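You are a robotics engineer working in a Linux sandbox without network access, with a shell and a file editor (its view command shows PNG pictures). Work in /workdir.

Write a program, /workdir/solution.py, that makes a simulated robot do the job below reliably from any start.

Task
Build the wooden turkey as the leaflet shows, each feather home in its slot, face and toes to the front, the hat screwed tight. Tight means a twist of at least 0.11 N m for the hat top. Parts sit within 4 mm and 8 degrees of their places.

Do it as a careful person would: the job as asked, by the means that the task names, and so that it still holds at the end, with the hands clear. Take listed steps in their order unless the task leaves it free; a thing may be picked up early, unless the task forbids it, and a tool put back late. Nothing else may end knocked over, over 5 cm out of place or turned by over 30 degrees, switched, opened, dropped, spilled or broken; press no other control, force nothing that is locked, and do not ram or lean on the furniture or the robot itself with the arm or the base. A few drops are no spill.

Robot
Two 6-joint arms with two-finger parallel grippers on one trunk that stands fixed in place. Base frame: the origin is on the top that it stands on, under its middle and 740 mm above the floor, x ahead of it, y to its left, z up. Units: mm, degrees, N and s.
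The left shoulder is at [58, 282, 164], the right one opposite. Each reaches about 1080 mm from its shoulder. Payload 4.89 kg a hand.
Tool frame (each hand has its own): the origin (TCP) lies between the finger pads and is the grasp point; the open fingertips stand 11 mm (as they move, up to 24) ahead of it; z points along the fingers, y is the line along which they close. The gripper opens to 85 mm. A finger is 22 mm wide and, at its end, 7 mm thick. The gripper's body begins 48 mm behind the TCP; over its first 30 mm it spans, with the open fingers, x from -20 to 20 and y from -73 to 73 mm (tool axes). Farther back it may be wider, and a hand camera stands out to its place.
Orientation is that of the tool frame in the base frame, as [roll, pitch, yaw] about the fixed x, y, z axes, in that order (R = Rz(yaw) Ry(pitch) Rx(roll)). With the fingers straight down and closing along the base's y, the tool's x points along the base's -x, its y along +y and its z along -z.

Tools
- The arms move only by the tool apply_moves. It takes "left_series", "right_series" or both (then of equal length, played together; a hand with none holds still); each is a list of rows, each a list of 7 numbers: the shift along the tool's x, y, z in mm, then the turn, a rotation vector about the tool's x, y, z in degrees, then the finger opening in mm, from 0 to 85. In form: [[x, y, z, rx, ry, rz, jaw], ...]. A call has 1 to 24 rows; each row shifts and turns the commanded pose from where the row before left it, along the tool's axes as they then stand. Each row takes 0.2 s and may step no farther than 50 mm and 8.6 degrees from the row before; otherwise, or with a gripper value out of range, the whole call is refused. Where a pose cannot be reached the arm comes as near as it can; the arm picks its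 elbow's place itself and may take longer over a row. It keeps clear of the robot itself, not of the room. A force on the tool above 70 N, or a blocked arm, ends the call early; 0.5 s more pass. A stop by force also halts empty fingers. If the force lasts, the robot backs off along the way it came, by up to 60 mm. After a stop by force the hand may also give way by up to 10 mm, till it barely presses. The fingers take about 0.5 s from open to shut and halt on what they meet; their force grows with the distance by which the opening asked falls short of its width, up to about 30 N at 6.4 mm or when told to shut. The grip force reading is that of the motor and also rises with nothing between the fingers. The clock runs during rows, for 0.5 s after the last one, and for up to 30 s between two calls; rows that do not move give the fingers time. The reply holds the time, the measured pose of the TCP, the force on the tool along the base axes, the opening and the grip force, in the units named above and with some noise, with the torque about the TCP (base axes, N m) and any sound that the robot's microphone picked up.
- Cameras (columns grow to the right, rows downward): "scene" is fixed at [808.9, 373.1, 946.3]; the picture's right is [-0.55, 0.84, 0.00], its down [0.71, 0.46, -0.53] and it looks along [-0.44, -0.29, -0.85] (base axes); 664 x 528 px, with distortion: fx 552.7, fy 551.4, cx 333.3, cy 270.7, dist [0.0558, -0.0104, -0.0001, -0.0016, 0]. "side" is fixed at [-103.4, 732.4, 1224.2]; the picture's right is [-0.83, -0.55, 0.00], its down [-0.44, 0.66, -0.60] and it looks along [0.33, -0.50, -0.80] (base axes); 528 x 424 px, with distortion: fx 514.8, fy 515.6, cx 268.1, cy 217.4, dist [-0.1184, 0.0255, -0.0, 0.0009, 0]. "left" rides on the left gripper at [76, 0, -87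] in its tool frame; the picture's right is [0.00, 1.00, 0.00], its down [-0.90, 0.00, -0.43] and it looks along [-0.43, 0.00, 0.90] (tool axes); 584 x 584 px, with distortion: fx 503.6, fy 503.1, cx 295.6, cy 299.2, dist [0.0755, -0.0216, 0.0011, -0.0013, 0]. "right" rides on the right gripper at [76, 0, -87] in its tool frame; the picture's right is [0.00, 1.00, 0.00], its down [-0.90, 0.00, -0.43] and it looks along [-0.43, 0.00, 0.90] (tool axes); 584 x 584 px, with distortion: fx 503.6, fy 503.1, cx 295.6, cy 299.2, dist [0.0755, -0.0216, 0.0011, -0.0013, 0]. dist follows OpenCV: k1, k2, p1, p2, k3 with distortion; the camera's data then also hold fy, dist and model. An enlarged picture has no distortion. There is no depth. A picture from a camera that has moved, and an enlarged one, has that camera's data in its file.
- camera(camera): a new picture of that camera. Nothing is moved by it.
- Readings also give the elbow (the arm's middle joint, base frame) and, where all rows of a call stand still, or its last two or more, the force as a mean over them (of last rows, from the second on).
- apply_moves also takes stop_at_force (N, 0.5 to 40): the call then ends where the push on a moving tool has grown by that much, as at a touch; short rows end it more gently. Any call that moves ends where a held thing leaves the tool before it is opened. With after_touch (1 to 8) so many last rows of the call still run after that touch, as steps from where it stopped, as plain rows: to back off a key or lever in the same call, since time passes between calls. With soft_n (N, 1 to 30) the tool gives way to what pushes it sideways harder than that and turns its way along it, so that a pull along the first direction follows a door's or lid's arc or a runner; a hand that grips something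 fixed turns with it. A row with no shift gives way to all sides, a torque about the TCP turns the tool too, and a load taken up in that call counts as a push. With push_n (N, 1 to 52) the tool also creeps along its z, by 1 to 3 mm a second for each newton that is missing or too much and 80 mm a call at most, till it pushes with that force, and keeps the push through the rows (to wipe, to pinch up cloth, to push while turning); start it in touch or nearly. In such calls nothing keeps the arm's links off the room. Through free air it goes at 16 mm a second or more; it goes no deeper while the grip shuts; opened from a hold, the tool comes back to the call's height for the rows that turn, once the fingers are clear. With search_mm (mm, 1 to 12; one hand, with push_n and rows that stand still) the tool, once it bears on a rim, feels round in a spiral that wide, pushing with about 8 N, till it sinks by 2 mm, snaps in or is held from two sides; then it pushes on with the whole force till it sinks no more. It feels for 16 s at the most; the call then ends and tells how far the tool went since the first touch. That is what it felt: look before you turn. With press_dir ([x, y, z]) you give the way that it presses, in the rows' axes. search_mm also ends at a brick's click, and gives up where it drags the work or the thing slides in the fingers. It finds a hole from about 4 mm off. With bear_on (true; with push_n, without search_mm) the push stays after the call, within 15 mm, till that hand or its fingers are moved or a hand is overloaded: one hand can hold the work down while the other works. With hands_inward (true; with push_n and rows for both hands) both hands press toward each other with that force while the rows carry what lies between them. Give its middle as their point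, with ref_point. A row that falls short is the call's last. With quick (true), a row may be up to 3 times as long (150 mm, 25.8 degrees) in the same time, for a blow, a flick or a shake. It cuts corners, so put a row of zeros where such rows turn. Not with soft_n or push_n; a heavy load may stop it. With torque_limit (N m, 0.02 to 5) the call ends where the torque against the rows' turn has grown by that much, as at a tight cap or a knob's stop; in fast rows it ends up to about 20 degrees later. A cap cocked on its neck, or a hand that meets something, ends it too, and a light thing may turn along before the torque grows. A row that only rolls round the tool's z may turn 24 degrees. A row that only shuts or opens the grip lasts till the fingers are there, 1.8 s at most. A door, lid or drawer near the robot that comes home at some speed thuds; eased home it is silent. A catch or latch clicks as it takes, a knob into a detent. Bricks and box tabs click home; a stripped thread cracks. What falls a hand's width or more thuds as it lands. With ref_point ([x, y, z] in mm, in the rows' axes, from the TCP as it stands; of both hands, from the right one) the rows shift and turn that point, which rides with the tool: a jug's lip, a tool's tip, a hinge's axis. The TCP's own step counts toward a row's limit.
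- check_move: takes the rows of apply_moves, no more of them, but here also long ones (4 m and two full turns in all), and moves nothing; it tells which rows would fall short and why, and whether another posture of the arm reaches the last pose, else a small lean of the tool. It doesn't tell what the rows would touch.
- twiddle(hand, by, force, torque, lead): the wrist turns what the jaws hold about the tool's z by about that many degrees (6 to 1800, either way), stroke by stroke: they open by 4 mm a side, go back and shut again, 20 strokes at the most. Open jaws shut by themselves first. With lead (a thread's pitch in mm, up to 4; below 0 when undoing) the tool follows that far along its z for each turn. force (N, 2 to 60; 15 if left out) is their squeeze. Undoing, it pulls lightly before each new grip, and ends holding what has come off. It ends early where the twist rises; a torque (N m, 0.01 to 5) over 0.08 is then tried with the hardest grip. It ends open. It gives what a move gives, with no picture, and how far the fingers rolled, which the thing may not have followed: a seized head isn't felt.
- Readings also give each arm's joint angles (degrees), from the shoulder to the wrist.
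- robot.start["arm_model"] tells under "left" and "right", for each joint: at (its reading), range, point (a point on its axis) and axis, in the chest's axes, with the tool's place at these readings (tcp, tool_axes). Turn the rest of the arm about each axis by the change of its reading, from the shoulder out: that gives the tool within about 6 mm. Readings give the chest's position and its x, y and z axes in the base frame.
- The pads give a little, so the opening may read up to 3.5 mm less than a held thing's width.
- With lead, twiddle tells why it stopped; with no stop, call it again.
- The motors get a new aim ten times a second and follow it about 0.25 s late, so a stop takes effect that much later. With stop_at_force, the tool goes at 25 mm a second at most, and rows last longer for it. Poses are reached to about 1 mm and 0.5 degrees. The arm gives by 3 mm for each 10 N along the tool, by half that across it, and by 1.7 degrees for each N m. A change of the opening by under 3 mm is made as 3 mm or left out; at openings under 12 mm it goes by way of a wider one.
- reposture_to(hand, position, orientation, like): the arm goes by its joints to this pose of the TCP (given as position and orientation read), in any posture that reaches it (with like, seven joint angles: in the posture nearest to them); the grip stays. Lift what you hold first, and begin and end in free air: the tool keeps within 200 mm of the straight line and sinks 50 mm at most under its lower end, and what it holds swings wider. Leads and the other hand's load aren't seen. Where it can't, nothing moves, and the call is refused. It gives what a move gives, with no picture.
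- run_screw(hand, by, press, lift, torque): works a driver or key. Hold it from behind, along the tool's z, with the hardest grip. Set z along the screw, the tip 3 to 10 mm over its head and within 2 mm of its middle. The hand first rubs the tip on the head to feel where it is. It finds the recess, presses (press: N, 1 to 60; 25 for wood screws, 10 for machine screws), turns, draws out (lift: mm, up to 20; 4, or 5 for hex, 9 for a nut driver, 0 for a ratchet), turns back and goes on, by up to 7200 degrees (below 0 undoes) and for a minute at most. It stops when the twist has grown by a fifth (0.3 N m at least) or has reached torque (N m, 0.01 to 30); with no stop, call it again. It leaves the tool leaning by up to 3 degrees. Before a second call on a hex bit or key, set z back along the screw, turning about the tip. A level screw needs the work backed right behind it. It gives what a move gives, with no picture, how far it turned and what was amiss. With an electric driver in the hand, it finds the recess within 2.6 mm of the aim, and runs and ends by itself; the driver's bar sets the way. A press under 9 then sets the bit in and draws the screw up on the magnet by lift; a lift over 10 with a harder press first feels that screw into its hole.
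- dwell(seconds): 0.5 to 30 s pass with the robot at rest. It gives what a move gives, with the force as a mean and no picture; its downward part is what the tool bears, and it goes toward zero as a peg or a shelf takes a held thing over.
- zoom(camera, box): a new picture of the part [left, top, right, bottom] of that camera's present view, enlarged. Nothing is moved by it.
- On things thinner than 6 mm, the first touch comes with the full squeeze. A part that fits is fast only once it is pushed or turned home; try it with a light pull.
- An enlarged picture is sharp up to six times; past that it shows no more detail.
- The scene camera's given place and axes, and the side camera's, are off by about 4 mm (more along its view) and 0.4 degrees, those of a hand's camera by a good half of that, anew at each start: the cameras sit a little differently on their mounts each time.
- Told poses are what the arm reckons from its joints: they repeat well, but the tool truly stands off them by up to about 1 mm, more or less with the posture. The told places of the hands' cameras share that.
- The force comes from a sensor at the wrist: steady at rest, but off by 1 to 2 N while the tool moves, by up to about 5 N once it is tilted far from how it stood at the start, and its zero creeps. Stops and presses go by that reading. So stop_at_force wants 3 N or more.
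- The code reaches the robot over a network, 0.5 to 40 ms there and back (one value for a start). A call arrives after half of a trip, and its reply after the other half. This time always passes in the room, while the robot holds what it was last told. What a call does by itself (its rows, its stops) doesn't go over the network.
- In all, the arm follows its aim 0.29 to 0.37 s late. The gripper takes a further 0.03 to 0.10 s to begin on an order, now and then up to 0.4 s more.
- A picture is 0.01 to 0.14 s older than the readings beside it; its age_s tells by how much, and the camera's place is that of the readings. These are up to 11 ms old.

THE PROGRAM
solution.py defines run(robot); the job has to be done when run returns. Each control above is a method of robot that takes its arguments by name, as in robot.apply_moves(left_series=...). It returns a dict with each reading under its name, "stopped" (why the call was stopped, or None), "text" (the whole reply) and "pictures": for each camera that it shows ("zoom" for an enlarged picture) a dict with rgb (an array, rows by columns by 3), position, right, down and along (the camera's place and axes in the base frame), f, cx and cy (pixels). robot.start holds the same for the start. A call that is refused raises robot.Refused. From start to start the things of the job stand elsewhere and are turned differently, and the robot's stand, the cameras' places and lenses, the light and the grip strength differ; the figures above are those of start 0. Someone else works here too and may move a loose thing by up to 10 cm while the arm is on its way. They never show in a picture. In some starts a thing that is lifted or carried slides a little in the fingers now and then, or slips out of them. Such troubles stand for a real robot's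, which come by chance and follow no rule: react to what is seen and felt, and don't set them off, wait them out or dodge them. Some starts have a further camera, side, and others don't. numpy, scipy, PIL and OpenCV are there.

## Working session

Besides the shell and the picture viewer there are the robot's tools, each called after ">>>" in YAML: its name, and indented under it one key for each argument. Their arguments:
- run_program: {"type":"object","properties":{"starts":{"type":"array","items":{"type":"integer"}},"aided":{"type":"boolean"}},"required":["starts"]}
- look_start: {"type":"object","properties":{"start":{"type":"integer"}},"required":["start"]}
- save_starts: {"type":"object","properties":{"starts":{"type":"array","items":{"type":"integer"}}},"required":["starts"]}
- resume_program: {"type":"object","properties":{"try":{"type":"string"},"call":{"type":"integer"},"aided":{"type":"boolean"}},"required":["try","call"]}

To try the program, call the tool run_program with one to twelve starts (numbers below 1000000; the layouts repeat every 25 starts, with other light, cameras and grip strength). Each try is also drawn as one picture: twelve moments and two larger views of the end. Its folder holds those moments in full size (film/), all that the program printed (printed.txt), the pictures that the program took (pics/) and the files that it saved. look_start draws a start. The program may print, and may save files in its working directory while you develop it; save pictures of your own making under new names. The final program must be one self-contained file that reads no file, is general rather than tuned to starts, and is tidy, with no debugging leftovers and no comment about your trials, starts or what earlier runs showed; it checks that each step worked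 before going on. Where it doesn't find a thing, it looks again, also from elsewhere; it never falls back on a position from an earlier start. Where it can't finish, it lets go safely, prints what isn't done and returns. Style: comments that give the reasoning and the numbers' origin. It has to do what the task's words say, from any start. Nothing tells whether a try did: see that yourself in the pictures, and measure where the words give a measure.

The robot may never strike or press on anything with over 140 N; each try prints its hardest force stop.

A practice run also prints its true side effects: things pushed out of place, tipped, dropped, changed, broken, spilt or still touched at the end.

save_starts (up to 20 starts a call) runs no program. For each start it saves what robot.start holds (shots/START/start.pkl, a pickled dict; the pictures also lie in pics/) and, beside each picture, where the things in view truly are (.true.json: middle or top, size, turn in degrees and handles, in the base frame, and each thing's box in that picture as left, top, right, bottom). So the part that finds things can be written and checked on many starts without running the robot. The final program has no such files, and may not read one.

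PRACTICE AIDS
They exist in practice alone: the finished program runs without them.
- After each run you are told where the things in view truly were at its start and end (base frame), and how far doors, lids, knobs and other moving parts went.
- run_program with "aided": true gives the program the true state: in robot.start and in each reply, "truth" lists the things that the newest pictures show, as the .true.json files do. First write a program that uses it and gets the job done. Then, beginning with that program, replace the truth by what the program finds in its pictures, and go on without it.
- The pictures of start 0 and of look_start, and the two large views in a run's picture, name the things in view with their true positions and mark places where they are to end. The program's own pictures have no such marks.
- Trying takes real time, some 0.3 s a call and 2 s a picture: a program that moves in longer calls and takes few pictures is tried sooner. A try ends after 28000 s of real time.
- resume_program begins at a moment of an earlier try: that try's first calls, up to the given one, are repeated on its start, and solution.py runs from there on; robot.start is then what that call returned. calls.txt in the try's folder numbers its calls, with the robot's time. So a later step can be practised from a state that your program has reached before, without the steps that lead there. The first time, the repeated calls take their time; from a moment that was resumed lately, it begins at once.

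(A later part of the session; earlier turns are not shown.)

```bash
cd /workdir && cat src/k_job.py
```

```text
# ---------------------------------------------------------------- getting about and looking

# Camera places and targets that show the left half of the table; the right arm takes their
# mirror images. The hand stays well above the cards, which are the tallest things at 265 mm.
SURVEY = [((400, 250, 640), (230, 280, 0), 0), ((260, 130, 600), (480, 170, 0), 0),
          ((200, 120, 600), (60, 190, 0), -60), ((330, 300, 620), (520, 480, 0), 0),
          ((420, 330, 620), (250, 560, 0), 0)]
ABOVE_ALL = 330.0


def load_lumps(arm):
    return apply(arm.load.local, shape_lumps(arm.load.kind.shape)) if arm.load else NO_LUMPS


class Worker:
    """Takes the hands about the table, and keeps the scene up to date with their cameras."""

    def __init__(self, robot):
        self.rig, self.scene = Rig(robot), Scene()
        self.arms = list(self.rig.arms.values())
        self.surveys = 0

    def idle(self, arm):
        return self.rig.arms[other(arm.hand)]

    def way(self, arm, goal, thorough=True):
        room = Room(arm.hand, self.scene.obstacles([arm.load]), self.idle(arm).joints)
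        lumps = np.vstack([gripper_lumps(opening, 10) for opening in {arm.opening, arm.opening if arm.load else arm.jaw}])
        margins, spreads = (ON_THE_WAY, (8, 15, 25, 35)) if thorough else (ON_THE_WAY[:1], (15,))
        ways = (route(room, arm.joints, goal, lumps, load_lumps(arm), margin, spreads) for margin in margins)
        return next((way for way in ways if way is not None), None)

    def has_room(self, arm, postures):
        room = Room(arm.hand, self.scene.obstacles([arm.load]))
        return room.slack(postures, gripper_lumps(OPEN, 12), load_lumps(arm)) > 5

    def go(self, arm, way):
        poses = []
        for a, b in zip(way, way[1:]):
            poses += poses[-1:] * 2 + by_joints(arm.hand, a, b)  # it halts at each corner
        self.rig.move(arm, poses)

    def park(self, arm, keep_free):
        """Parks an arm up to 50 mm clear of the balls keep_free. Tells whether that worked."""
        spots = np.array(PARKED)
        gaps = np.minimum(ball_gap(robot_balls(arm.hand, spots)[0], keep_free), 50)
        free = self.has_room(arm, spots) & (gaps > SELF_MARGIN)
        # An arm that is turned toward the middle is soon in the way again.
        order = np.lexsort((travel(spots - arm.joints) + 15 * np.maximum(spots[:, 0], 0), -gaps))
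        spots = spots[order[free[order]]]
        for spot, thorough in chain(product(spots, [False]), product(spots[:1], [True])):
            way = self.way(arm, spot, thorough)
            if way is not None:
                self.go(arm, way)
                return True
        return False

    def travel(self, arm, pose, then=(), sight=np.zeros((0, 4))):
        """Takes a hand to a pose, with the other arm out of the way of that and of the poses then."""
        postures = postures_for(arm.hand, [pose, *then])
        if postures is None:
            raise Setback(f"the {arm.hand} arm cannot reach there")
        idle = self.idle(arm)
        keep_free = np.vstack([*robot_balls(arm.hand, postures)[0], sight])
        for attempt in range(3):
            if attempt == 2:  # the arms may each stand in the other's way
                self.park(arm, robot_balls(idle.hand, np.array([idle.joints, *PARKED[:5]]))[0].reshape(-1, 4))
            passed = robot_balls(arm.hand, np.linspace(arm.joints, postures[0], 6))[0].reshape(-1, 4)
            for needed in [np.vstack([keep_free, passed])] * (attempt > 0) + [keep_free]:
                is_clear = attempt == 0 and ball_gap(idle.balls, needed) > 40 and idle.pose[2, 3] > ABOVE_ALL
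                if is_clear or self.park(idle, needed):
                    break
            way = self.way(arm, postures[0]) if ball_gap(idle.balls, keep_free) > SELF_MARGIN else None
            if way is not None:
                return self.go(arm, way)
        raise Setback(f"the {arm.hand} arm finds no free way")

    def survey(self, arm):
        """Views of an arm's half of the table; a later survey takes them from somewhat other places."""
        views = []
        for eye, target, heading in SURVEY:
            for spread in (min(self.surveys // 2, 2) * 50, 0):
                pose = looking(eye + self.scene.dice.normal(0, spread, 3) * [1, 1, 0], target, heading)
                pose = pose if arm.hand == "left" else MIRROR @ pose @ MIRROR
                posture = inverse(arm.hand, pose)
                if posture is not None and self.has_room(arm, [posture])[0]:
                    self.travel(arm, pose)
                    views.append(self.rig.look(arm))
                    break
        self.surveys += 1
        return views

    def look_down_on(self, point, size, earlier=(), best_lean=0):
        """A whole and an enlarged view of a place from above all things, from elsewhere than the earlier views."""
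        eyes = np.array([view.pose[:3, 3] for view in earlier] + [np.full(3, 1e4)])
        screens = [(shape, inv(pose)) for shape, pose in self.scene.screens()
                   if shape.distance(apply(inv(pose), point)) > 30]
        options = []
        for arm, heading, lean in product(self.arms, range(0, 360, 30), (5, 20, 35, 48)):
            pose = aimed_at(point, (ABOVE_ALL + 130 - point[2]) / math.cos(math.radians(lean)), heading, lean)
            posture = inverse(arm.hand, pose)
            if posture is not None:
                eye = apply(pose, CAMERA_AT)
                sight = beads(point + [0, 0, 25], eye, 12, 20)[:-4]
                hidden = sum(shape.hides(apply(back, eye), apply(back, point[None] + [0, 0, 5]))[0]
                             for shape, back in screens)
                own = np.vstack([MAST, arm_balls(arm.hand, posture)[0][0, :WRIST_BALL + 5]])
                hidden += (ball_gap(own, sight) < 0) + 0.5 * bool(arm.load)
                cost = (5 * hidden + 3 * np.exp(-np.linalg.norm(eyes - eye, axis=1) / 120).sum() + abs(lean - best_lean) / 20
                        + travel(posture - arm.joints) / 2000 + strain(posture[None]) + 0.3 * self.scene.dice.random())
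                options.append((cost, arm, pose, posture, sight))
        for _, arm, pose, posture, sight in sorted(options, key=lambda option: option[0]):
            if self.has_room(arm, [posture])[0]:
                self.travel(arm, pose, sight=sight)
                return [self.rig.look(arm), self.rig.look(arm, point + block(*[(-size, size)] * 2, (0, 1)))]
        return []

    def find(self, thing, views, region):
        """Searches the views for a thing, and adds views of the likeliest places till it is sure."""
        shape, closer = thing.kind.shape, []
        for looks in range(4):
            if thing.fallen:
                fit = self.scene.search_fallen(thing, views + closer, region)
            else:
                fit = self.scene.search(thing, views + closer, region, most=4 + 2 * looks)
            # How a fallen thing lies shows only in slanting views from two sides.
            if fit.pose is None or looks == 3 or fit.match > SURE and looks >= 2 * thing.fallen:
                break
            closer += self.look_down_on(apply(fit.pose, shape.middle), shape.radius + 40, closer[::2], 35 * thing.fallen)
        found = fit.match > (FOUND_FALLEN if thing.fallen else FOUND)
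        if found:
            thing.put(settled(shape, fit.pose))
        return found

    def look_round(self):
        for arm in self.arms:
            self.rig.glide(arm, shift(z=max(450 - arm.pose[2, 3], 0)) @ arm.pose, ROW_SHIFT)
        views = []
        for arm in self.arms:
            own = self.survey(arm)
            self.rig.calibrate(arm, own)
            views += own
        self.scene.region = table_bounds(views)
        for thing in self.scene.loose:
            self.find(thing, views, TABLE)
        for rack in self.scene.racks:
            if not rack.missing:
                self.scene.sort_feathers(rack, views)
```

```bash
cd /workdir && cat src/j_plan.py
```

```text
# ---------------------------------------------------------------- choosing grips

HOVER = 100.0  # from this far above its grip, a thing is in the middle of the hand's picture
LET_GO = 6  # by this much the fingers open to let go of a thing in its seat
STAND_OFF = 50.0  # from this far, the camera sees a seat past the thing that is to go there
POOR = 3.0  # a grip that costs this much leaves the thing's pose in doubt, and is a last resort
SHORT_GRIP = 0.5  # the cost of a grip on only the last 12 mm of a feather
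ASTRIDE = 15  # with this opening the fingertips pass the post on both sides
ROOMY = 10.0  # a way with this much slack stays free whatever a later, closer look shows


@dataclass(eq=False)
class Grip:
    tool: np.ndarray  # the tool's pose in the thing's frame
    point: tuple  # of the thing, between the pads
    width: float
    cost: float


def grips_at(point, width, past, yaws, cost=0.0, tilts=range(-180, 180, 15)):
    """Grips from the top, turned by yaws and then tilted about the line along which the fingers close.

    The fingertips reach past the point by so many mm."""
    return [Grip(shift(*point) @ turn(z=yaw) @ turn(y=tilt) @ DOWN @ shift(z=past - finger_reach(width)),
                 point, width, cost + (tilt / 42) ** 2) for yaw in yaws for tilt in tilts]


@lru_cache(None)
def grips_of(kind):
    if kind in FEATHERS:
        width, _, top = kind.shape.high
        # With the short grip, the gripper's knuckles stay above the row of feathers behind.
        # A grip by the edges leaves more ways for the wrist, but does not set the faces straight.
        return (grips_at((0, 0, top - 14), 8, 14, (0, 180)) + grips_at((0, 0, top - 6), 8, 6, (0, 180), SHORT_GRIP, (0,))
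                + grips_at((0, 0, QUILL + 0.71 * (top - QUILL)), 2 * width, 6, (90, 270), POOR)
                + grips_at((0, 0, QUILL - 12), 10, 4, (90, 270), 2 * POOR, (-90, 90)))
    all_round = range(0, 360, 30)
    return {
        # By the post the stand can be dragged but hardly turned; it serves once feathers are in the hub.
        STAND: grips_at((0, 45, 75), 64, 12, (0, 180)) + grips_at((0, POST_Y, 50), 10, 10, (90, 270), POOR),
        # Held by heel and inner toes, the feet cannot tip when they meet the post; held by their sides, they can.
        FEET: grips_at((0, -12, 6), 56.5, 5, (0, 180)) + grips_at((0, -7, 6), 55, 5, (90, 270), POOR),
        BODY: grips_at((0, 0, 28), 58, 10, all_round),
        WINGS: grips_at((0, 0, 44), 28, 7, (0, 180)) + grips_at((0, 0, 38), 78, 10, (90, 270), 2.0),
        COLLAR: grips_at((0, 0, 9), 32, 7, all_round),
        # The fingers keep away from the beak and the eyes.
        HEAD: grips_at((0, 0, 18), 42, 8, (65, 90, 115, 245, 270, 295))
        + grips_at((0, 0, 18), 42, 8, (45, 135, 225, 315), POOR),
        BRIM: grips_at((0, 0, 5), 52, 3.5, all_round),
        HAT: grips_at((0, 0, 8), 32, 4, all_round)}[kind]


def grips_on(thing):
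    """The grips that come from above and close sideways, lifted as far as the table asks."""
    pose, grips = thing.pose, []
    for grip in grips_of(thing.kind):
        tool = pose @ grip.tool
        if abs(tool[2, 1]) < 0.7 and tool[2, 2] < -0.45:
            lowest = apply(tool, np.vstack(pad_solids(grip.width)))[:, 2].min()
            cost = grip.cost + (math.degrees(math.acos(min(-tool[2, 2], 1))) / 42) ** 2 + (tool[2, 1] / 0.4) ** 2
            # A fallen thing may lie on another one; then the fingertips reach only just past its middle.
            for floor, extra in [(0.8, 0)] + [(max(apply(pose, grip.point)[2] - 2, 0.8), 1)] * thing.fallen:
                lifted = shift(z=max(floor - lowest, 0)) @ tool
                grips.append(replace(grip, tool=inv(pose) @ lifted, cost=cost + extra))
    return grips


@dataclass(eq=False)
class Seat:
    """A place for a thing, which goes in by sinking along the z of pose."""
    kind: Kind
    carrier: Thing  # None stands for the table
    pose: np.ndarray  # of the thing when it is home, in the carrier's frame
    rims: tuple = (0.0,)  # how far out of home it may catch on its way in, the farthest first
    spare: float = 0.0  # how far out of home it may be let go
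    name: str = None  # only the turkey's seats have one

    @property
    def entry(self):
        return self.rims[0]

    @property
    def screwed(self):
        return self.name is not None and self.kind is HAT

    def turns(self):
        """The ways in which the thing fits this seat."""
        return [replace(self, pose=self.pose @ turn(z=yaw)) for yaw in range(0, 360, max(self.kind.period, 30))]

    def at(self, height):
        return self.carrier.pose @ self.pose @ shift(z=height) if self.carrier else shift(z=height) @ self.pose

    @property
    def out(self):
        return (self.at(1) - self.at(0))[:3, 3]

    def height_of(self, pose):
        return (pose - self.at(0))[:3, 3] @ self.out


def turkey(stand):
    """The leaflet's steps in their order; each is a list of seats."""
    steps = []
    for rack, row in ((LONG_RACK, BACK_ROW), (SHORT_RACK, FRONT_ROW)):
        kinds = FAN[rack]
        angles = 18 * (np.arange(len(kinds)) - (len(kinds) - 1) / 2)
        # From the outside in, so that the camera has room on the inner side.
        steps.append([Seat(kinds[index], stand, slot_pose(row, angles[index]) @ shift(z=-SLOT_DEPTH), (SLOT_DEPTH,),
                           name=f"{kinds[index].name} in slot {index + 1}")
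                      for index in np.argsort(-abs(angles), kind="stable")])
    height = BASE_TOP
    for kind, hole, rise in ((FEET, 0, 10), (BODY, 0, 56), (WINGS, 40, 8), (COLLAR, 0, 14), (HEAD, 0, 36),
                             (BRIM, 0, 8), (HAT, 0, 0)):
        rims = tuple(top - height for top in (STUD_TOP, SHOULDER_TOP) if top > height)
        # The gripper's palm cannot follow far down the post. A part may slide the rest of its way
        # once the post is 12 mm up its hole.
        spare = 0.0 if kind is HAT else rims[-1] - 12
        steps.append([Seat(kind, stand, shift(0, POST_Y, height - hole), rims, spare, kind.name)])
        height += rise
    return steps


@dataclass(eq=False)
class Plan:
    arm: Arm
    thing: Thing
    grip: Grip
    seat: Seat
    cost: float
    opening: int = OPEN  # on the way to the grip


def postures_for(hand, poses):
    postures = [inverse(hand, pose) for pose in poses]
    return None if any(posture is None for posture in postures) else np.array(postures)


def strain(postures):
    """A cost for postures near the joints' ends, where a small correction may not be possible."""
    return np.sum(np.maximum(0, 1 - np.minimum(postures - JOINT_LOW, JOINT_HIGH - postures).min(0) / 12) ** 2) * 4


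def way_to_grip(thing, grip):
    """Tool poses from the grip out to where the hand hovers."""
    tool = thing.pose @ grip.tool
    return [shift(*height * thing.out) @ tool for height in np.linspace(0, HOVER, 11)]


def heights_to(seat):
    """How far out of its home a thing is on its way there: finely where it may be let go."""
    top = seat.entry + STAND_OFF
    return np.r_[np.arange(top, seat.spare + 3, -8), np.linspace(seat.spare, 0, 1 + math.ceil(seat.spare / 4))]


def postures_at(hand, seat, tool):
    """The postures in and before a seat, with the tool so in the thing's frame; None if there are none."""
    poses = [seat.at(height) @ tool for height in (seat.spare, seat.entry + STAND_OFF)]
    postures = postures_for(hand, poses) if poses[0][2, 2] < -0.15 else None
    # For screwing, the tool has to stand upright, and the wrist needs room for strokes of 130 degrees.
    if postures is not None and seat.screwed and (poses[0][2, 2] > -0.998 or abs(postures[0, 5]) > 70):
        return None
    return postures


def slide_cost(slide):
    """A slide within 45 mm and 25 degrees, which leaves the stand about where it was, comes before all others."""
    shares = math.hypot(*slide[:2]) / 45, abs(slide[2]) / 25
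    return max(*shares, 1), sum(shares)


class Planner:
    """Finds out which arm can take a thing to a seat, and how.

    Costs are blurred by up to whim, so that a new try need not repeat one that went wrong."""

    def __init__(self, scene, arms, whim=0.0):
        self.scene, self.arms = scene, arms
        self.luck = lru_cache(None)(lambda *key: whim * scene.dice.random())
        self.room = lru_cache(None)(lambda hand, *but: Room(hand, scene.obstacles(but)))
        self.parked = {}
        for hand in HANDS:
            free = self.room(hand).slack(PARKED, gripper_lumps(OPEN, 12)) > 5
            self.parked[hand] = robot_balls(hand, np.array(PARKED)[free])[0]

    def slack(self, room, poses, *openings):
        """The slack at each pose of a way, with the other arm parked where it hinders least."""
        postures = [inverse(room.hand, pose) for pose in poses]
        postures = np.array(list(takewhile(lambda posture: posture is not None, postures)))
        slack = np.full(len(poses), -np.inf)
        if len(postures):
            balls = robot_balls(room.hand, postures[[0, -1]])[0].reshape(-1, 4)
            apart = ball_gap(balls, self.parked[other(room.hand)]).max(initial=-1) - SELF_MARGIN
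            slack[:len(postures)] = np.min([room.slack(postures, gripper_lumps(opening, 4)) for opening in openings],
                                           0, initial=apart)
        return slack

    def opening_for(self, hand, thing, grip):
        """The opening with which the fingers get to the grip, and their slack; None if none does."""
        poses = way_to_grip(thing, grip)
        for extra in (20, 12, 7):
            opening = min(round(grip.width + extra), OPEN)
            if all(self.slack(self.room(hand), some, opening).min() >= AT_WORK for some in (poses[:1], poses)):
                return opening, self.slack(self.room(hand, thing), poses[1:4], opening).min()
        return None

    def release_height(self, hand, thing, tool, width, seat, least=AT_WORK):
        """How near home the gripper can bring the thing, and its slack so far; None if not near enough."""
        heights, room = heights_to(seat), self.room(hand, thing, *self.scene.riders(thing))
        openings = round(width), min(round(width + LET_GO), OPEN)
        poses = [seat.at(height) @ tool for height in heights]
        last = np.argmax(heights <= seat.spare)
        if self.slack(room, poses[last:last + 1], *openings)[0] < least:
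            return None
        slack = np.minimum.accumulate(self.slack(room, poses, *openings))
        return (heights[max(np.sum(slack >= AT_WORK) - 1, last)], slack[last]) if slack[last] >= least else None

    def best(self, things, seats, worst=math.inf):
        """The cheapest plan that takes one of the things to one of the seats, with a grip under the worst cost."""
        plans = []
        for thing in things:
            for grip, arm in product([grip for grip in grips_on(thing) if grip.cost < worst], self.arms):
                pick = postures_for(arm.hand, way_to_grip(thing, grip)[::10])
                for seat in seats if pick is not None else ():
                    place = postures_at(arm.hand, seat, grip.tool)
                    if place is not None:
                        way = travel(pick[1] - arm.joints) + travel(place[1] - pick[1])
                        cost = grip.cost + strain(pick) + strain(place) + way / 2000 + self.luck(arm) + self.luck(grip)
                        plans.append(Plan(arm, thing, grip, seat, cost))
        good, openings = [], {}
        for plan in sorted(plans, key=lambda plan: plan.cost):
            if len(good) > 7 or any(plan.cost > earlier.cost for earlier in good):
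                break
            hand, grip = plan.arm.hand, plan.grip
            if (hand, grip) not in openings:
                openings[hand, grip] = self.opening_for(hand, plan.thing, grip)
            opening = openings[hand, grip]
            release = opening and self.release_height(hand, plan.thing, grip.tool, grip.width, plan.seat)
            if release:
                plan.opening = opening[0]
                plan.cost += min(release[0] / 20, 1) + 2 / opening[1] + 1 / release[1]
                good.append(plan)
        return min(good, key=lambda plan: plan.cost, default=None)

    def seat_for_load(self, arm, seats):
        """The nearest of the seats that the thing in the hand can go to as it is held, or None."""
        tool, options = inv(arm.load.local), []
        for seat in seats:
            place = postures_at(arm.hand, seat, tool)
            if place is not None:
                options.append((strain(place) + travel(place[1] - arm.joints) / 2000 + self.luck(seat), seat))
        for _, seat in sorted(options, key=lambda option: option[0]):
            if self.release_height(arm.hand, arm.load, tool, arm.load_width, seat, least=0.0):
                return seat
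        return None

    def stops_for(self, thing):
        """Places at which a thing can wait upright, each with its turns: free rack holes, or spots on the table."""
        if thing.kind not in FEATHERS:
            return self.spots_for(thing, np.eye(4))
        holes = [Seat(thing.kind, rack, shift(*place, RACK_FLOOR), (RACK_TOP - RACK_FLOOR,))
                 for rack in self.scene.racks for place in RACK_PLACES[rack.kind]]
        return [hole.turns() for hole in holes if all(
            gap(hole.pose, rider.local)[0] > 15 for rider in self.scene.riders(hole.carrier) if rider is not thing)]

    def spots_for(self, thing, rest):
        """Free spots on the table for a thing that lies so, each with its turns."""
        spots = table_grid(self.scene.region + [[90], [-90]], 35, 10).reshape(-1, 3)
        room, centred = self.scene.room_at(spots, [thing]), shift(*-apply(rest, thing.kind.shape.middle)[:2]) @ rest
        # Best is a roomy spot that both arms reach well.
        merit = np.minimum(room, 110) - np.linalg.norm(spots[:, :2] - (380, 0), axis=1) / 8
        stops = []
        while len(stops) < 6 and np.any(room > thing.kind.shape.radius + 25):
            spot = spots[np.argmax(np.where(room > thing.kind.shape.radius + 25, merit, -np.inf))]
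            room[np.linalg.norm(spots - spot, axis=1) < 130] = 0
            stops.append([Seat(thing.kind, None, on_table(*spot[:2], yaw) @ centred) for yaw in range(0, 360, 45)])
        return stops

    def by_way_of(self, thing, seats, worst):
        """A plan that sets a thing upright where it can be taken on to one of the seats, or None."""
        for stop in self.stops_for(thing):
            useful = [seat for seat in stop if self.best([Thing(thing.kind, seat.pose, seat.carrier)], seats, worst)]
            plan = self.best([thing], useful)
            if plan:
                return plan
        return None

    def out_of_corner(self, thing):
        """A plan that lays a fallen thing in the open, as nearly upright as one grip allows; or None."""
        for rest in sorted(thing.kind.rests, key=lambda rest: -rest[2, 2] + self.scene.dice.random() / 2):
            for stop in self.spots_for(thing, rest)[:3]:
                plan = self.best([thing], stop)
                if plan:
                    return plan
        return None

    def press_on(self, thing):
        """A plan that sets two fingertips on a part, one on each side of the post; or None."""
        grips = grips_at((0, 0, thing.kind.shape.high[2]), ASTRIDE, 0, range(0, 360, 90), tilts=(0, -40, 40))
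        for grip, arm in sorted(product(grips, self.arms), key=lambda pair: pair[0].cost + self.luck(*pair)):
            if self.slack(self.room(arm.hand, thing), way_to_grip(thing, grip), ASTRIDE).min() >= AT_WORK:
                return Plan(arm, thing, grip, None, grip.cost, ASTRIDE)
        return None

    def ease_of(self, pose):
        """The slack, up to ROOMY, that the arms have with the stand at this pose.

        The shoulders have to swing past the long feathers, and the short ones leave no choice of grip."""
        back_row, front_row = turkey(Thing(STAND, pose))[:2]
        fan = np.vstack([apply(seat.at(0), LONG_SHAPE.corners[0]) for seat in back_row])
        ease = min(ball_gap(with_radii(fan, 5), SHOULDER_SWEEP), ROOMY)
        gone = [self.scene.stand, *self.scene.riders(self.scene.stand), *self.scene.riders(self.scene.racks[0])]
        for seat in front_row:
            if ease < AT_WORK or any(thing.built == seat.name for thing in gone):
                continue
            ways = [[seat.at(height) @ grip.tool for height in np.linspace(0, seat.entry + STAND_OFF + ROOMY, 4)]
                    for grip in grips_of(seat.kind) if grip.cost == SHORT_GRIP]
            ease = min(ease, max(self.slack(self.room(hand, *gone), way, 14).min() for hand in HANDS for way in ways))
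        return ease

    def slide_for_room(self):
        """A plan that slides the stand the least way that gives the arms room; None if it had best stay."""
        stand, scene = self.scene.stand, self.scene
        best, least = None, max(self.ease_of(stand.pose) + 3, AT_WORK)
        rim = np.vstack([beads(a, b, 0, 12)[:, :3] for a, b in pairwise(STAND_RIM)])
        steps = np.arange(-90, 91, 15)
        for x, y, yaw in sorted(product(steps, steps, range(-48, 49, 12)), key=slide_cost):
            if least > ROOMY:
                break
            way = np.array([shift(*share * np.array([x, y])) @ stand.pose @ turn(z=share * yaw) for share in (0.3, 0.6, 1)])
            points = placed(way, rim).reshape(-1, 3)
            if scene.room_at(points, [stand, *scene.riders(stand)]).min() < 8 or np.any(points[:, :2] != np.clip(points[:, :2], *scene.region)):
                continue
            ease = self.ease_of(way[-1])
            plan = self.best([stand], [Seat(STAND, None, way[-1])]) if ease >= min(least, ROOMY) else None
            if plan:
                best, least = plan, ease + 3
        return best
```

```bash
cd /workdir && cat src/i_scene.py src/h_rig.py
```

```text
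# ---------------------------------------------------------------- where things are

FOUND = 0.2  # a search's least score, edges times colours
FOUND_FALLEN = 0.24  # with more poses to choose from, a wrong one scores higher
SURE = 0.33  # from this score on, no second look is needed
STEADY = 0.42  # a thing that has slid along one of its sides may score nearly this at its old place
GONE = 0.1  # under this score, a thing is not where it was
NUDGE = 130.0  # someone may move a thing by 100 mm


@dataclass(eq=False)
class Thing:
    kind: Kind
    local: np.ndarray = None  # its pose in its carrier's frame; None while it is lost
    carrier: object = None  # a rack, the stand or an arm; None stands for the table
    built: str = None  # the name of its seat, once it sits in the turkey
    missing: bool = False  # it is not where it was last seen, or has not been seen yet
    fallen: bool = False  # it may lie in any way

    @property
    def pose(self):
        return self.local if self.carrier is None else self.carrier.pose @ self.local

    @property
    def base(self):
        """The thing on the table that it moves with."""
        return self.carrier.base if isinstance(self.carrier, Thing) else self

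    @property
    def middle(self):
        return apply(self.pose, self.kind.shape.middle)

    @property
    def corners(self):
        return apply(self.pose, np.vstack(self.kind.shape.corners))

    @property
    def out(self):
        """The way in which it can be lifted."""
        return self.pose[:3, 2] if self.carrier else Z

    def put(self, pose, carrier=None):
        self.carrier, self.missing = carrier, False
        self.local = pose if carrier is None else inv(carrier.pose) @ pose


class Scene:
    """The things on the table, as last seen."""

    def __init__(self):
        self.stand, self.cards = Thing(STAND), [Thing(COLOUR_CARD), Thing(LEAFLET)]
        self.racks = [Thing(LONG_RACK), Thing(SHORT_RACK)]
        self.parts = {kind: Thing(kind) for kind in (FEET, BODY, WINGS, HEAD, BRIM, HAT, COLLAR)}
        self.feathers = [Thing(kind, shift(*place, RACK_FLOOR), rack) for rack in self.racks
                         for kind, place in zip(FAN[rack.kind], RACK_PLACES[rack.kind])]
        # Large things come first: once found, they keep their colours from being taken for small ones.
        self.loose = [self.stand, *self.racks, *self.cards, *self.parts.values()]
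        self.things = self.loose + self.feathers
        self.votes = {}  # for each feather, how much it has looked like each colour
        self.region = TABLE
        self.dice = np.random.default_rng(0)
        for thing in self.loose:
            thing.missing = True

    def known(self, but=()):
        return [thing for thing in self.things if thing.base.local is not None and thing not in but]

    def obstacles(self, but=()):
        return [(thing.kind.bulk or thing.kind.shape, thing.pose) for thing in self.known(but)]

    def screens(self, but=()):
        return [(thing.kind.shape, thing.pose) for thing in self.known(but)]

    def room_at(self, points, but):
        """How far points near the table lie from the things on it and from the robot's feet."""
        return np.min([shape.distance(apply(inv(pose), points)) for shape, pose in self.obstacles(but)]
                      + [off_robot(points)], 0)

    def riders(self, thing):
        return [rider for rider in self.things if rider.carrier is thing]

    def whole(self, thing):
        """The shape of a thing with all that it carries."""
        solids = [apply(rider.local, solid) for rider in self.riders(thing) for solid in rider.kind.shape.corners]
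        return Shape(thing.kind.shape.corners + solids, thing.kind.shape.marks, 4.0) if solids else thing.kind.shape

    def search(self, thing, views, region, rests=(np.eye(4),), most=4):
        region = np.clip(region, *self.region)
        but = [thing, *self.riders(thing)]
        screens = self.screens(but) + [(card.kind.bulk, card.pose) for card in self.known(but) if card in self.cards]
        return search(thing.kind, self.whole(thing), views, masks_of(views, screens), screens, region, rests, most)

    def search_fallen(self, thing, views, region):
        """The likeliest pose of a thing that may lie in any way, on the table or on other things."""
        kind, screens, region = thing.kind, self.screens([thing]), np.clip(region, *self.region + [[25], [-25]])
        alike = [(card.kind.bulk, card.pose) for card in self.known() if card in self.cards]
        alike += [(other.kind.shape, other.pose) for other in self.known([thing])
                  if likeness(np.float32(COLOURS[other.kind.colour]), kind.colour) > 0.2]
        masks = masks_of(views, alike, screens)

        def polished(pose, doubt, odds):
            fit = fit_pose(kind.shape, pose, views, doubt, screens, 3.0, frame=shift(*apply(pose, kind.shape.middle)))
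            fit = self.scored(thing, fit, views)
            return replace(fit, match=odds * fit.match)

        fits = [Fit(None, 0.0, 0.0)]
        # The racks and the stand's base are both about 23 mm high.
        for rest, (height, odds) in product(kind.rests, ((0, 1.0), (23, 0.85))):
            pose = search(kind, kind.shape, views, masks, screens, region, [shift(z=height) @ rest], 3).pose
            if pose is not None and (height == 0 or self.room_at(pose[None, :3, 3] * [1, 1, 0] + 10 * Z, [thing]) < 10):
                fits.append(polished(pose, [3, 3, 3, 0.1, 0.1, 5], odds))
        if kind.leans:
            fits += [polished(pose, [4, 4, 4, 10, 10, 10], 0.85)
                     for pose in tumbled_poses(kind, views, masks, region, screens, self.dice)]
        return best_of(fits)

    def scored(self, thing, fit, views):
        """The fit with a match that takes in the colours; shade from the hand makes these the weaker sign."""
        screens, total, count = self.screens([thing]), 0.0, 0.15
        for view, (colour, points) in product(views, thing.kind.patches):
            places = apply(fit.pose, points)
            seen = view.sees(places, screens)
            total += np.mean(likeness(view.tints(view.project(places)[0]), colour) * seen)
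            count += seen.mean()
        return replace(fit, match=fit.match * fit.count / (fit.count + 15) * math.sqrt(total / count))

    def refit(self, thing, pose, views):
        """Fits a thing on the table at about that pose."""
        shape, screens = thing.kind.shape, self.screens([thing])
        pose = settled(shape, pose)
        fit = fit_on_table(shape, pose, views, screens, 3.0)
        if fit.match < 0.6:
            slid = slide_onto_edges(shape, pose, views, screens, 12.0)
            fit = best_of([fit, fit_on_table(shape, slid, views, screens, 3.0)])
        if thing.kind.period == 1 and pose[2, 2] > 0.99:  # a round thing shows no turn
            fit.pose[:3, :3] = thing.pose[:3, :3]
        return self.scored(thing, fit, views)

    def follow(self, thing, views):
        """Updates a thing on the table, also if it has been moved. Tells whether the views show it."""
        fit = self.refit(thing, thing.pose, views)
        if fit.match < STEADY:
            moved = self.search(thing, views, thing.middle[:2] + [[-NUDGE], [NUDGE]], [rest_of(thing.pose)])
            moved = self.refit(thing, moved.pose, views) if moved.match > FOUND else moved
            fit = moved if moved.match > 1.15 * fit.match else fit
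        if fit.match > FOUND:
            thing.put(settled(thing.kind.shape, fit.pose))
        return fit.match > FOUND

    def shows_well(self, thing, view):
        """Whether most of a thing lies open to the view, and at least 40 pixels wide."""
        return (view.sees(apply(thing.pose, thing.kind.patches[0][1]), self.screens([thing])).mean() > 0.7
                and view.f * thing.kind.shape.radius > 20 * view.project(thing.middle)[1])

    def strays(self, view, but):
        """The things on the table that the view should show plainly, and does not."""
        return [thing for thing in self.known([*but, *self.cards])
                if thing.carrier is None and not thing.missing and self.shows_well(thing, view)
                and self.refit(thing, thing.pose, [view]).match < GONE]

    def in_seat(self, thing, starts, views):
        """The best fit of a thing that sits in a hole or on the post, at one of the poses starts."""
        screens = self.screens([thing])
        fits = [fit_pose(thing.kind.shape, start, views, [0.7, 0.7, 3, 1.5, 1.5, 4], screens) for start in starts]
        return best_of(self.scored(thing, fit, views) for fit in fits)

    def sort_feathers(self, rack, views):
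        """Shares out the colours that a rack holds among its feathers, by how these have looked."""
        feathers = self.riders(rack)
        if not feathers:
            return
        kinds = [feather.kind for feather in feathers]
        for feather in feathers:
            points = apply(feather.pose, feather.kind.patches[0][1])
            votes = self.votes.setdefault(feather, dict.fromkeys(COLOURS, 0.0))
            for view in views:
                pixels, depths = view.project(points)
                weight = view.sees(points, self.screens([feather])) * view.f / depths
                for colour in votes:
                    votes[colour] += likeness(view.tints(pixels), colour) @ weight
        table = np.array([[self.votes[feather][kind.colour] for kind in kinds] for feather in feathers])
        for row, column in zip(*linear_sum_assignment(table / (table.sum(1, keepdims=True) + 1), maximize=True)):
            feathers[row].kind = kinds[column]


def rest_of(pose):
    """How a thing lies, without its place on the table."""
    return shift(-pose[0, 3], -pose[1, 3]) @ pose


def settled(shape, pose):
    """The pose without the little lean and lift that a fit leaves; a thing that lies on another keeps it."""
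    if apply(pose, np.vstack(shape.corners))[:, 2].min() > 6:
        return pose
    if pose[2, 2] > 0.999:
        pose = on_table(*pose[:2, 3], yaw_of(pose))
    return shift(z=-apply(pose, np.vstack(shape.corners))[:, 2].min()) @ pose


# ---------------------------------------------------------------- the robot

ROW_SHIFT, ROW_TURN = 46.0, 8.2  # a little under what one row may step
TOUCH = 5.0  # N; above the force reading's error in motion, and too little to shift the stand
PUSH = 8.0  # N; enough for the friction in a seat; the stand slides from about 11 N sideways
OPEN = 85


class Setback(Exception):
    """A step went wrong; the job may still be done by looking again and trying anew."""


class Arm:
    def __init__(self, hand, reply):
        self.hand = hand
        self.read(reply)
        self.jaw = OPEN  # the commanded opening
        view = View.of(reply["pictures"][hand])
        self.mount = inv(self.pose) @ view.pose  # its camera in the tool frame, as told
        self.f, self.centre, self.size = view.f, view.centre, view.size.min()
        self.lens = np.eye(4)  # from the camera's told pose to its true one
        self.white = np.log(np.full(3, 170.0))  # the table's colour as that camera saw it last
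        self.load = None  # the thing in the fingers
        self.load_width = 0.0
        self.tries = 0  # how often it has tried to put in its load
        self.unsure = False  # the load may not sit in the fingers as it was last measured
        self.way_out = None  # in a tight place: the direction out of it, and a pose that is clear

    def read(self, reply):
        self.pose = shift(*reply[f"{self.hand}_position"])
        self.pose[:3, :3] = Rotation.from_euler("xyz", reply[f"{self.hand}_orientation"], degrees=True).as_matrix()
        self.joints = np.delete(reply[f"{self.hand}_joint angles"], 2)
        self.width = reply[f"{self.hand}_grip_width"]
        self.force = np.array(reply[f"{self.hand}_contact_force"])
        self.twist = -np.dot(reply[f"{self.hand}_torque"], self.pose[:3, 2])  # against a roll about z

    @property
    def balls(self):
        return robot_balls(self.hand, self.joints)[0][0]

    @property
    def opening(self):
        return int(np.clip(round(self.width), 0, OPEN))


def straight(a, b, row_shift=ROW_SHIFT, row_turn=ROW_TURN):
    """The poses of the rows on the straight way from a to b."""
    step = step_between(a, b)
    count = math.ceil(max(np.linalg.norm(step[:3]) / row_shift, np.linalg.norm(step[3:]) / row_turn, 1))
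    return [a @ stepped(step * (row + 1) / count) for row in range(count)]


def by_joints(hand, a, b):
    """The poses of the rows that turn all joints evenly from posture a to posture b."""
    fine = forward(hand, np.linspace(a, b, 200))[1]
    moves = np.linalg.norm(np.diff(fine[:, :3, 3], axis=0), axis=1) / ROW_SHIFT
    turns = np.degrees(np.diff(fine[:, :3, :3], axis=0).reshape(-1, 9))
    done = np.r_[0, np.cumsum(np.maximum(moves, np.linalg.norm(turns, axis=1) / math.sqrt(2) / ROW_TURN) + 1e-6)]
    shares = np.interp(np.linspace(0, done[-1], math.ceil(done[-1]) + 1), done, np.linspace(0, 1, 200))
    return list(forward(hand, a + np.outer(shares[1:], b - a))[1])


class Rig:
    """The robot's controls, in terms of poses and views."""

    def __init__(self, robot):
        self.robot = robot
        self.arms = {hand: Arm(hand, robot.start) for hand in HANDS}

    def call(self, control, **arguments):
        try:
            reply = getattr(self.robot, control)(**arguments)
        except self.robot.Refused as refusal:
            raise Setback(f"{control} was refused: {refusal}") from None
        if "left_position" in reply:
            for arm in self.arms.values():
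                arm.read(reply)
        return reply

    def follow(self, arm, poses, **options):
        """Moves through the poses, one row each. Returns why it stopped early, or None.

        The rows are reckoned from the measured pose, so each call also makes up for the last one's error."""
        rows = [[*map(float, step_between(a, b)), float(arm.jaw)] for a, b in zip([arm.pose, *poses], poses)]
        for first in range(0, len(rows), 24):
            reply = self.call("apply_moves", **{f"{arm.hand}_series": rows[first:first + 24]}, **options)
            if reply["stopped"]:
                return reply["stopped"]
        return None

    def move(self, arm, poses):
        """Moves through free air, and makes sure that the hand got there."""
        stopped = self.follow(arm, [*poses, poses[-1]])
        distance, angle = gap(poses[-1], arm.pose)
        if stopped or distance > 15 or angle > 5:
            raise Setback(f"the {arm.hand} arm did not get through: {stopped or 'it fell short'}")

    def glide(self, arm, pose, row_shift=20.0):
        self.move(arm, straight(arm.pose, pose, row_shift, 5.0))

    def feel(self, arm, pose, force=TOUCH, start=None):
        """Goes straight toward a pose, from start if given, till it touches something. Returns how far short it ends."""
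        poses = straight(arm.pose, pose, 5.0, 2.0) if start is None else [start, *straight(start, pose, 5.0, 2.0)]
        self.follow(arm, poses, stop_at_force=force)
        return gap(arm.pose, pose)[0]

    def find_hole(self, arm, out):
        """Feels round for the hole whose rim the held thing bears on; out is the way out of that hole."""
        # Pressing along a tilted tool instead of along the hole would drag the stand.
        press = [float(value) for value in -out @ arm.pose[:3, :3]]
        self.follow(arm, [arm.pose] * 2, push_n=PUSH, search_mm=3, press_dir=press)

    def set_jaw(self, arm, opening):
        arm.jaw = int(np.clip(opening, 0, OPEN))
        self.follow(arm, [arm.pose])

    def twiddle(self, arm, by, torque, lead):
        self.call("twiddle", hand=arm.hand, by=by, torque=torque, lead=lead)
        arm.jaw = arm.opening

    def holds_twist(self, arm, torque):
        """Grips what is between the open fingers, and tells whether it bears that twist at rest."""
        opening = arm.jaw
        self.set_jaw(arm, 0)
        self.follow(arm, [arm.pose] * 2)
        before = arm.twist
        # A tight hat takes up about 0.1 N m for each degree.
        for _ in range(5):
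            self.follow(arm, [arm.pose @ turn(z=1.0)] * 3)
            if arm.twist - before > torque:
                break
        holds = arm.twist - before > torque
        self.set_jaw(arm, opening)
        return holds

    def calibrate(self, arm, views):
        """Finds where the hand's camera truly sits from its views of the open pads, and corrects these views."""
        # In the mean of the views only the fingers stay sharp.
        still = [View(np.mean([view.rgb for view in views], 0), arm.f, arm.centre, arm.mount)]
        pads = pads_shape(OPEN)
        # The pads' long edges fit at any depth, so several are tried.
        fit = best_of(fit_pose(pads, slide_onto_edges(pads, shift(z=depth), still, (), 6, shift(), [0]), still,
                               [3, 3, 3, 0.03, 0.03, 0.3], reach=1.5, finest=0.1, frame=arm.mount)
                      for depth in range(-12, 13, 2))
        arm.lens = inv(arm.mount) @ inv(fit.pose) @ arm.mount
        for view in views:
            view.pose = view.pose @ arm.lens

    def look(self, arm, points=None, masked=True):
        """A view from the hand: the whole picture, or an enlarged one that holds the points."""
        if points is None:
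            view = View.of(self.call("camera", camera=arm.hand)["pictures"][arm.hand])
        else:
            local = apply(inv(arm.pose @ arm.mount @ arm.lens), points)
            pixels = arm.f * local[:, :2] / np.maximum(local[:, 2:], 20) + arm.centre
            # A sixth of the picture is as sharp as it gets.
            size = int(np.clip(np.ptp(pixels, axis=0).max() + 24, 98, arm.size))
            corner = np.clip((pixels.min(0) + pixels.max(0) - size) / 2, 0, arm.size - size).astype(int)
            box = [*map(int, corner), *map(int, corner + size)]
            view = View.of(self.call("zoom", camera=arm.hand, box=box)["pictures"]["zoom"])
        view.pose = view.pose @ arm.lens
        if masked:
            idle = self.arms[other(arm.hand)]
            balls = [MAST, *PEDESTALS.values(), arm_balls(idle.hand, idle.joints)[0][0], hand_balls(idle.pose[None])[0],
                     arm_balls(arm.hand, arm.joints)[0][0, :WRIST_BALL + 5]]
            fingers = gripper_solids(arm.opening)[:FINGER_SOLIDS]
            view.note_robot(np.vstack(balls), [apply(arm.pose, solid) for solid in fingers])
        if points is None:
            view.note_white(arm.white)
            arm.white = view.white
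        view.white = arm.white
        return view
```

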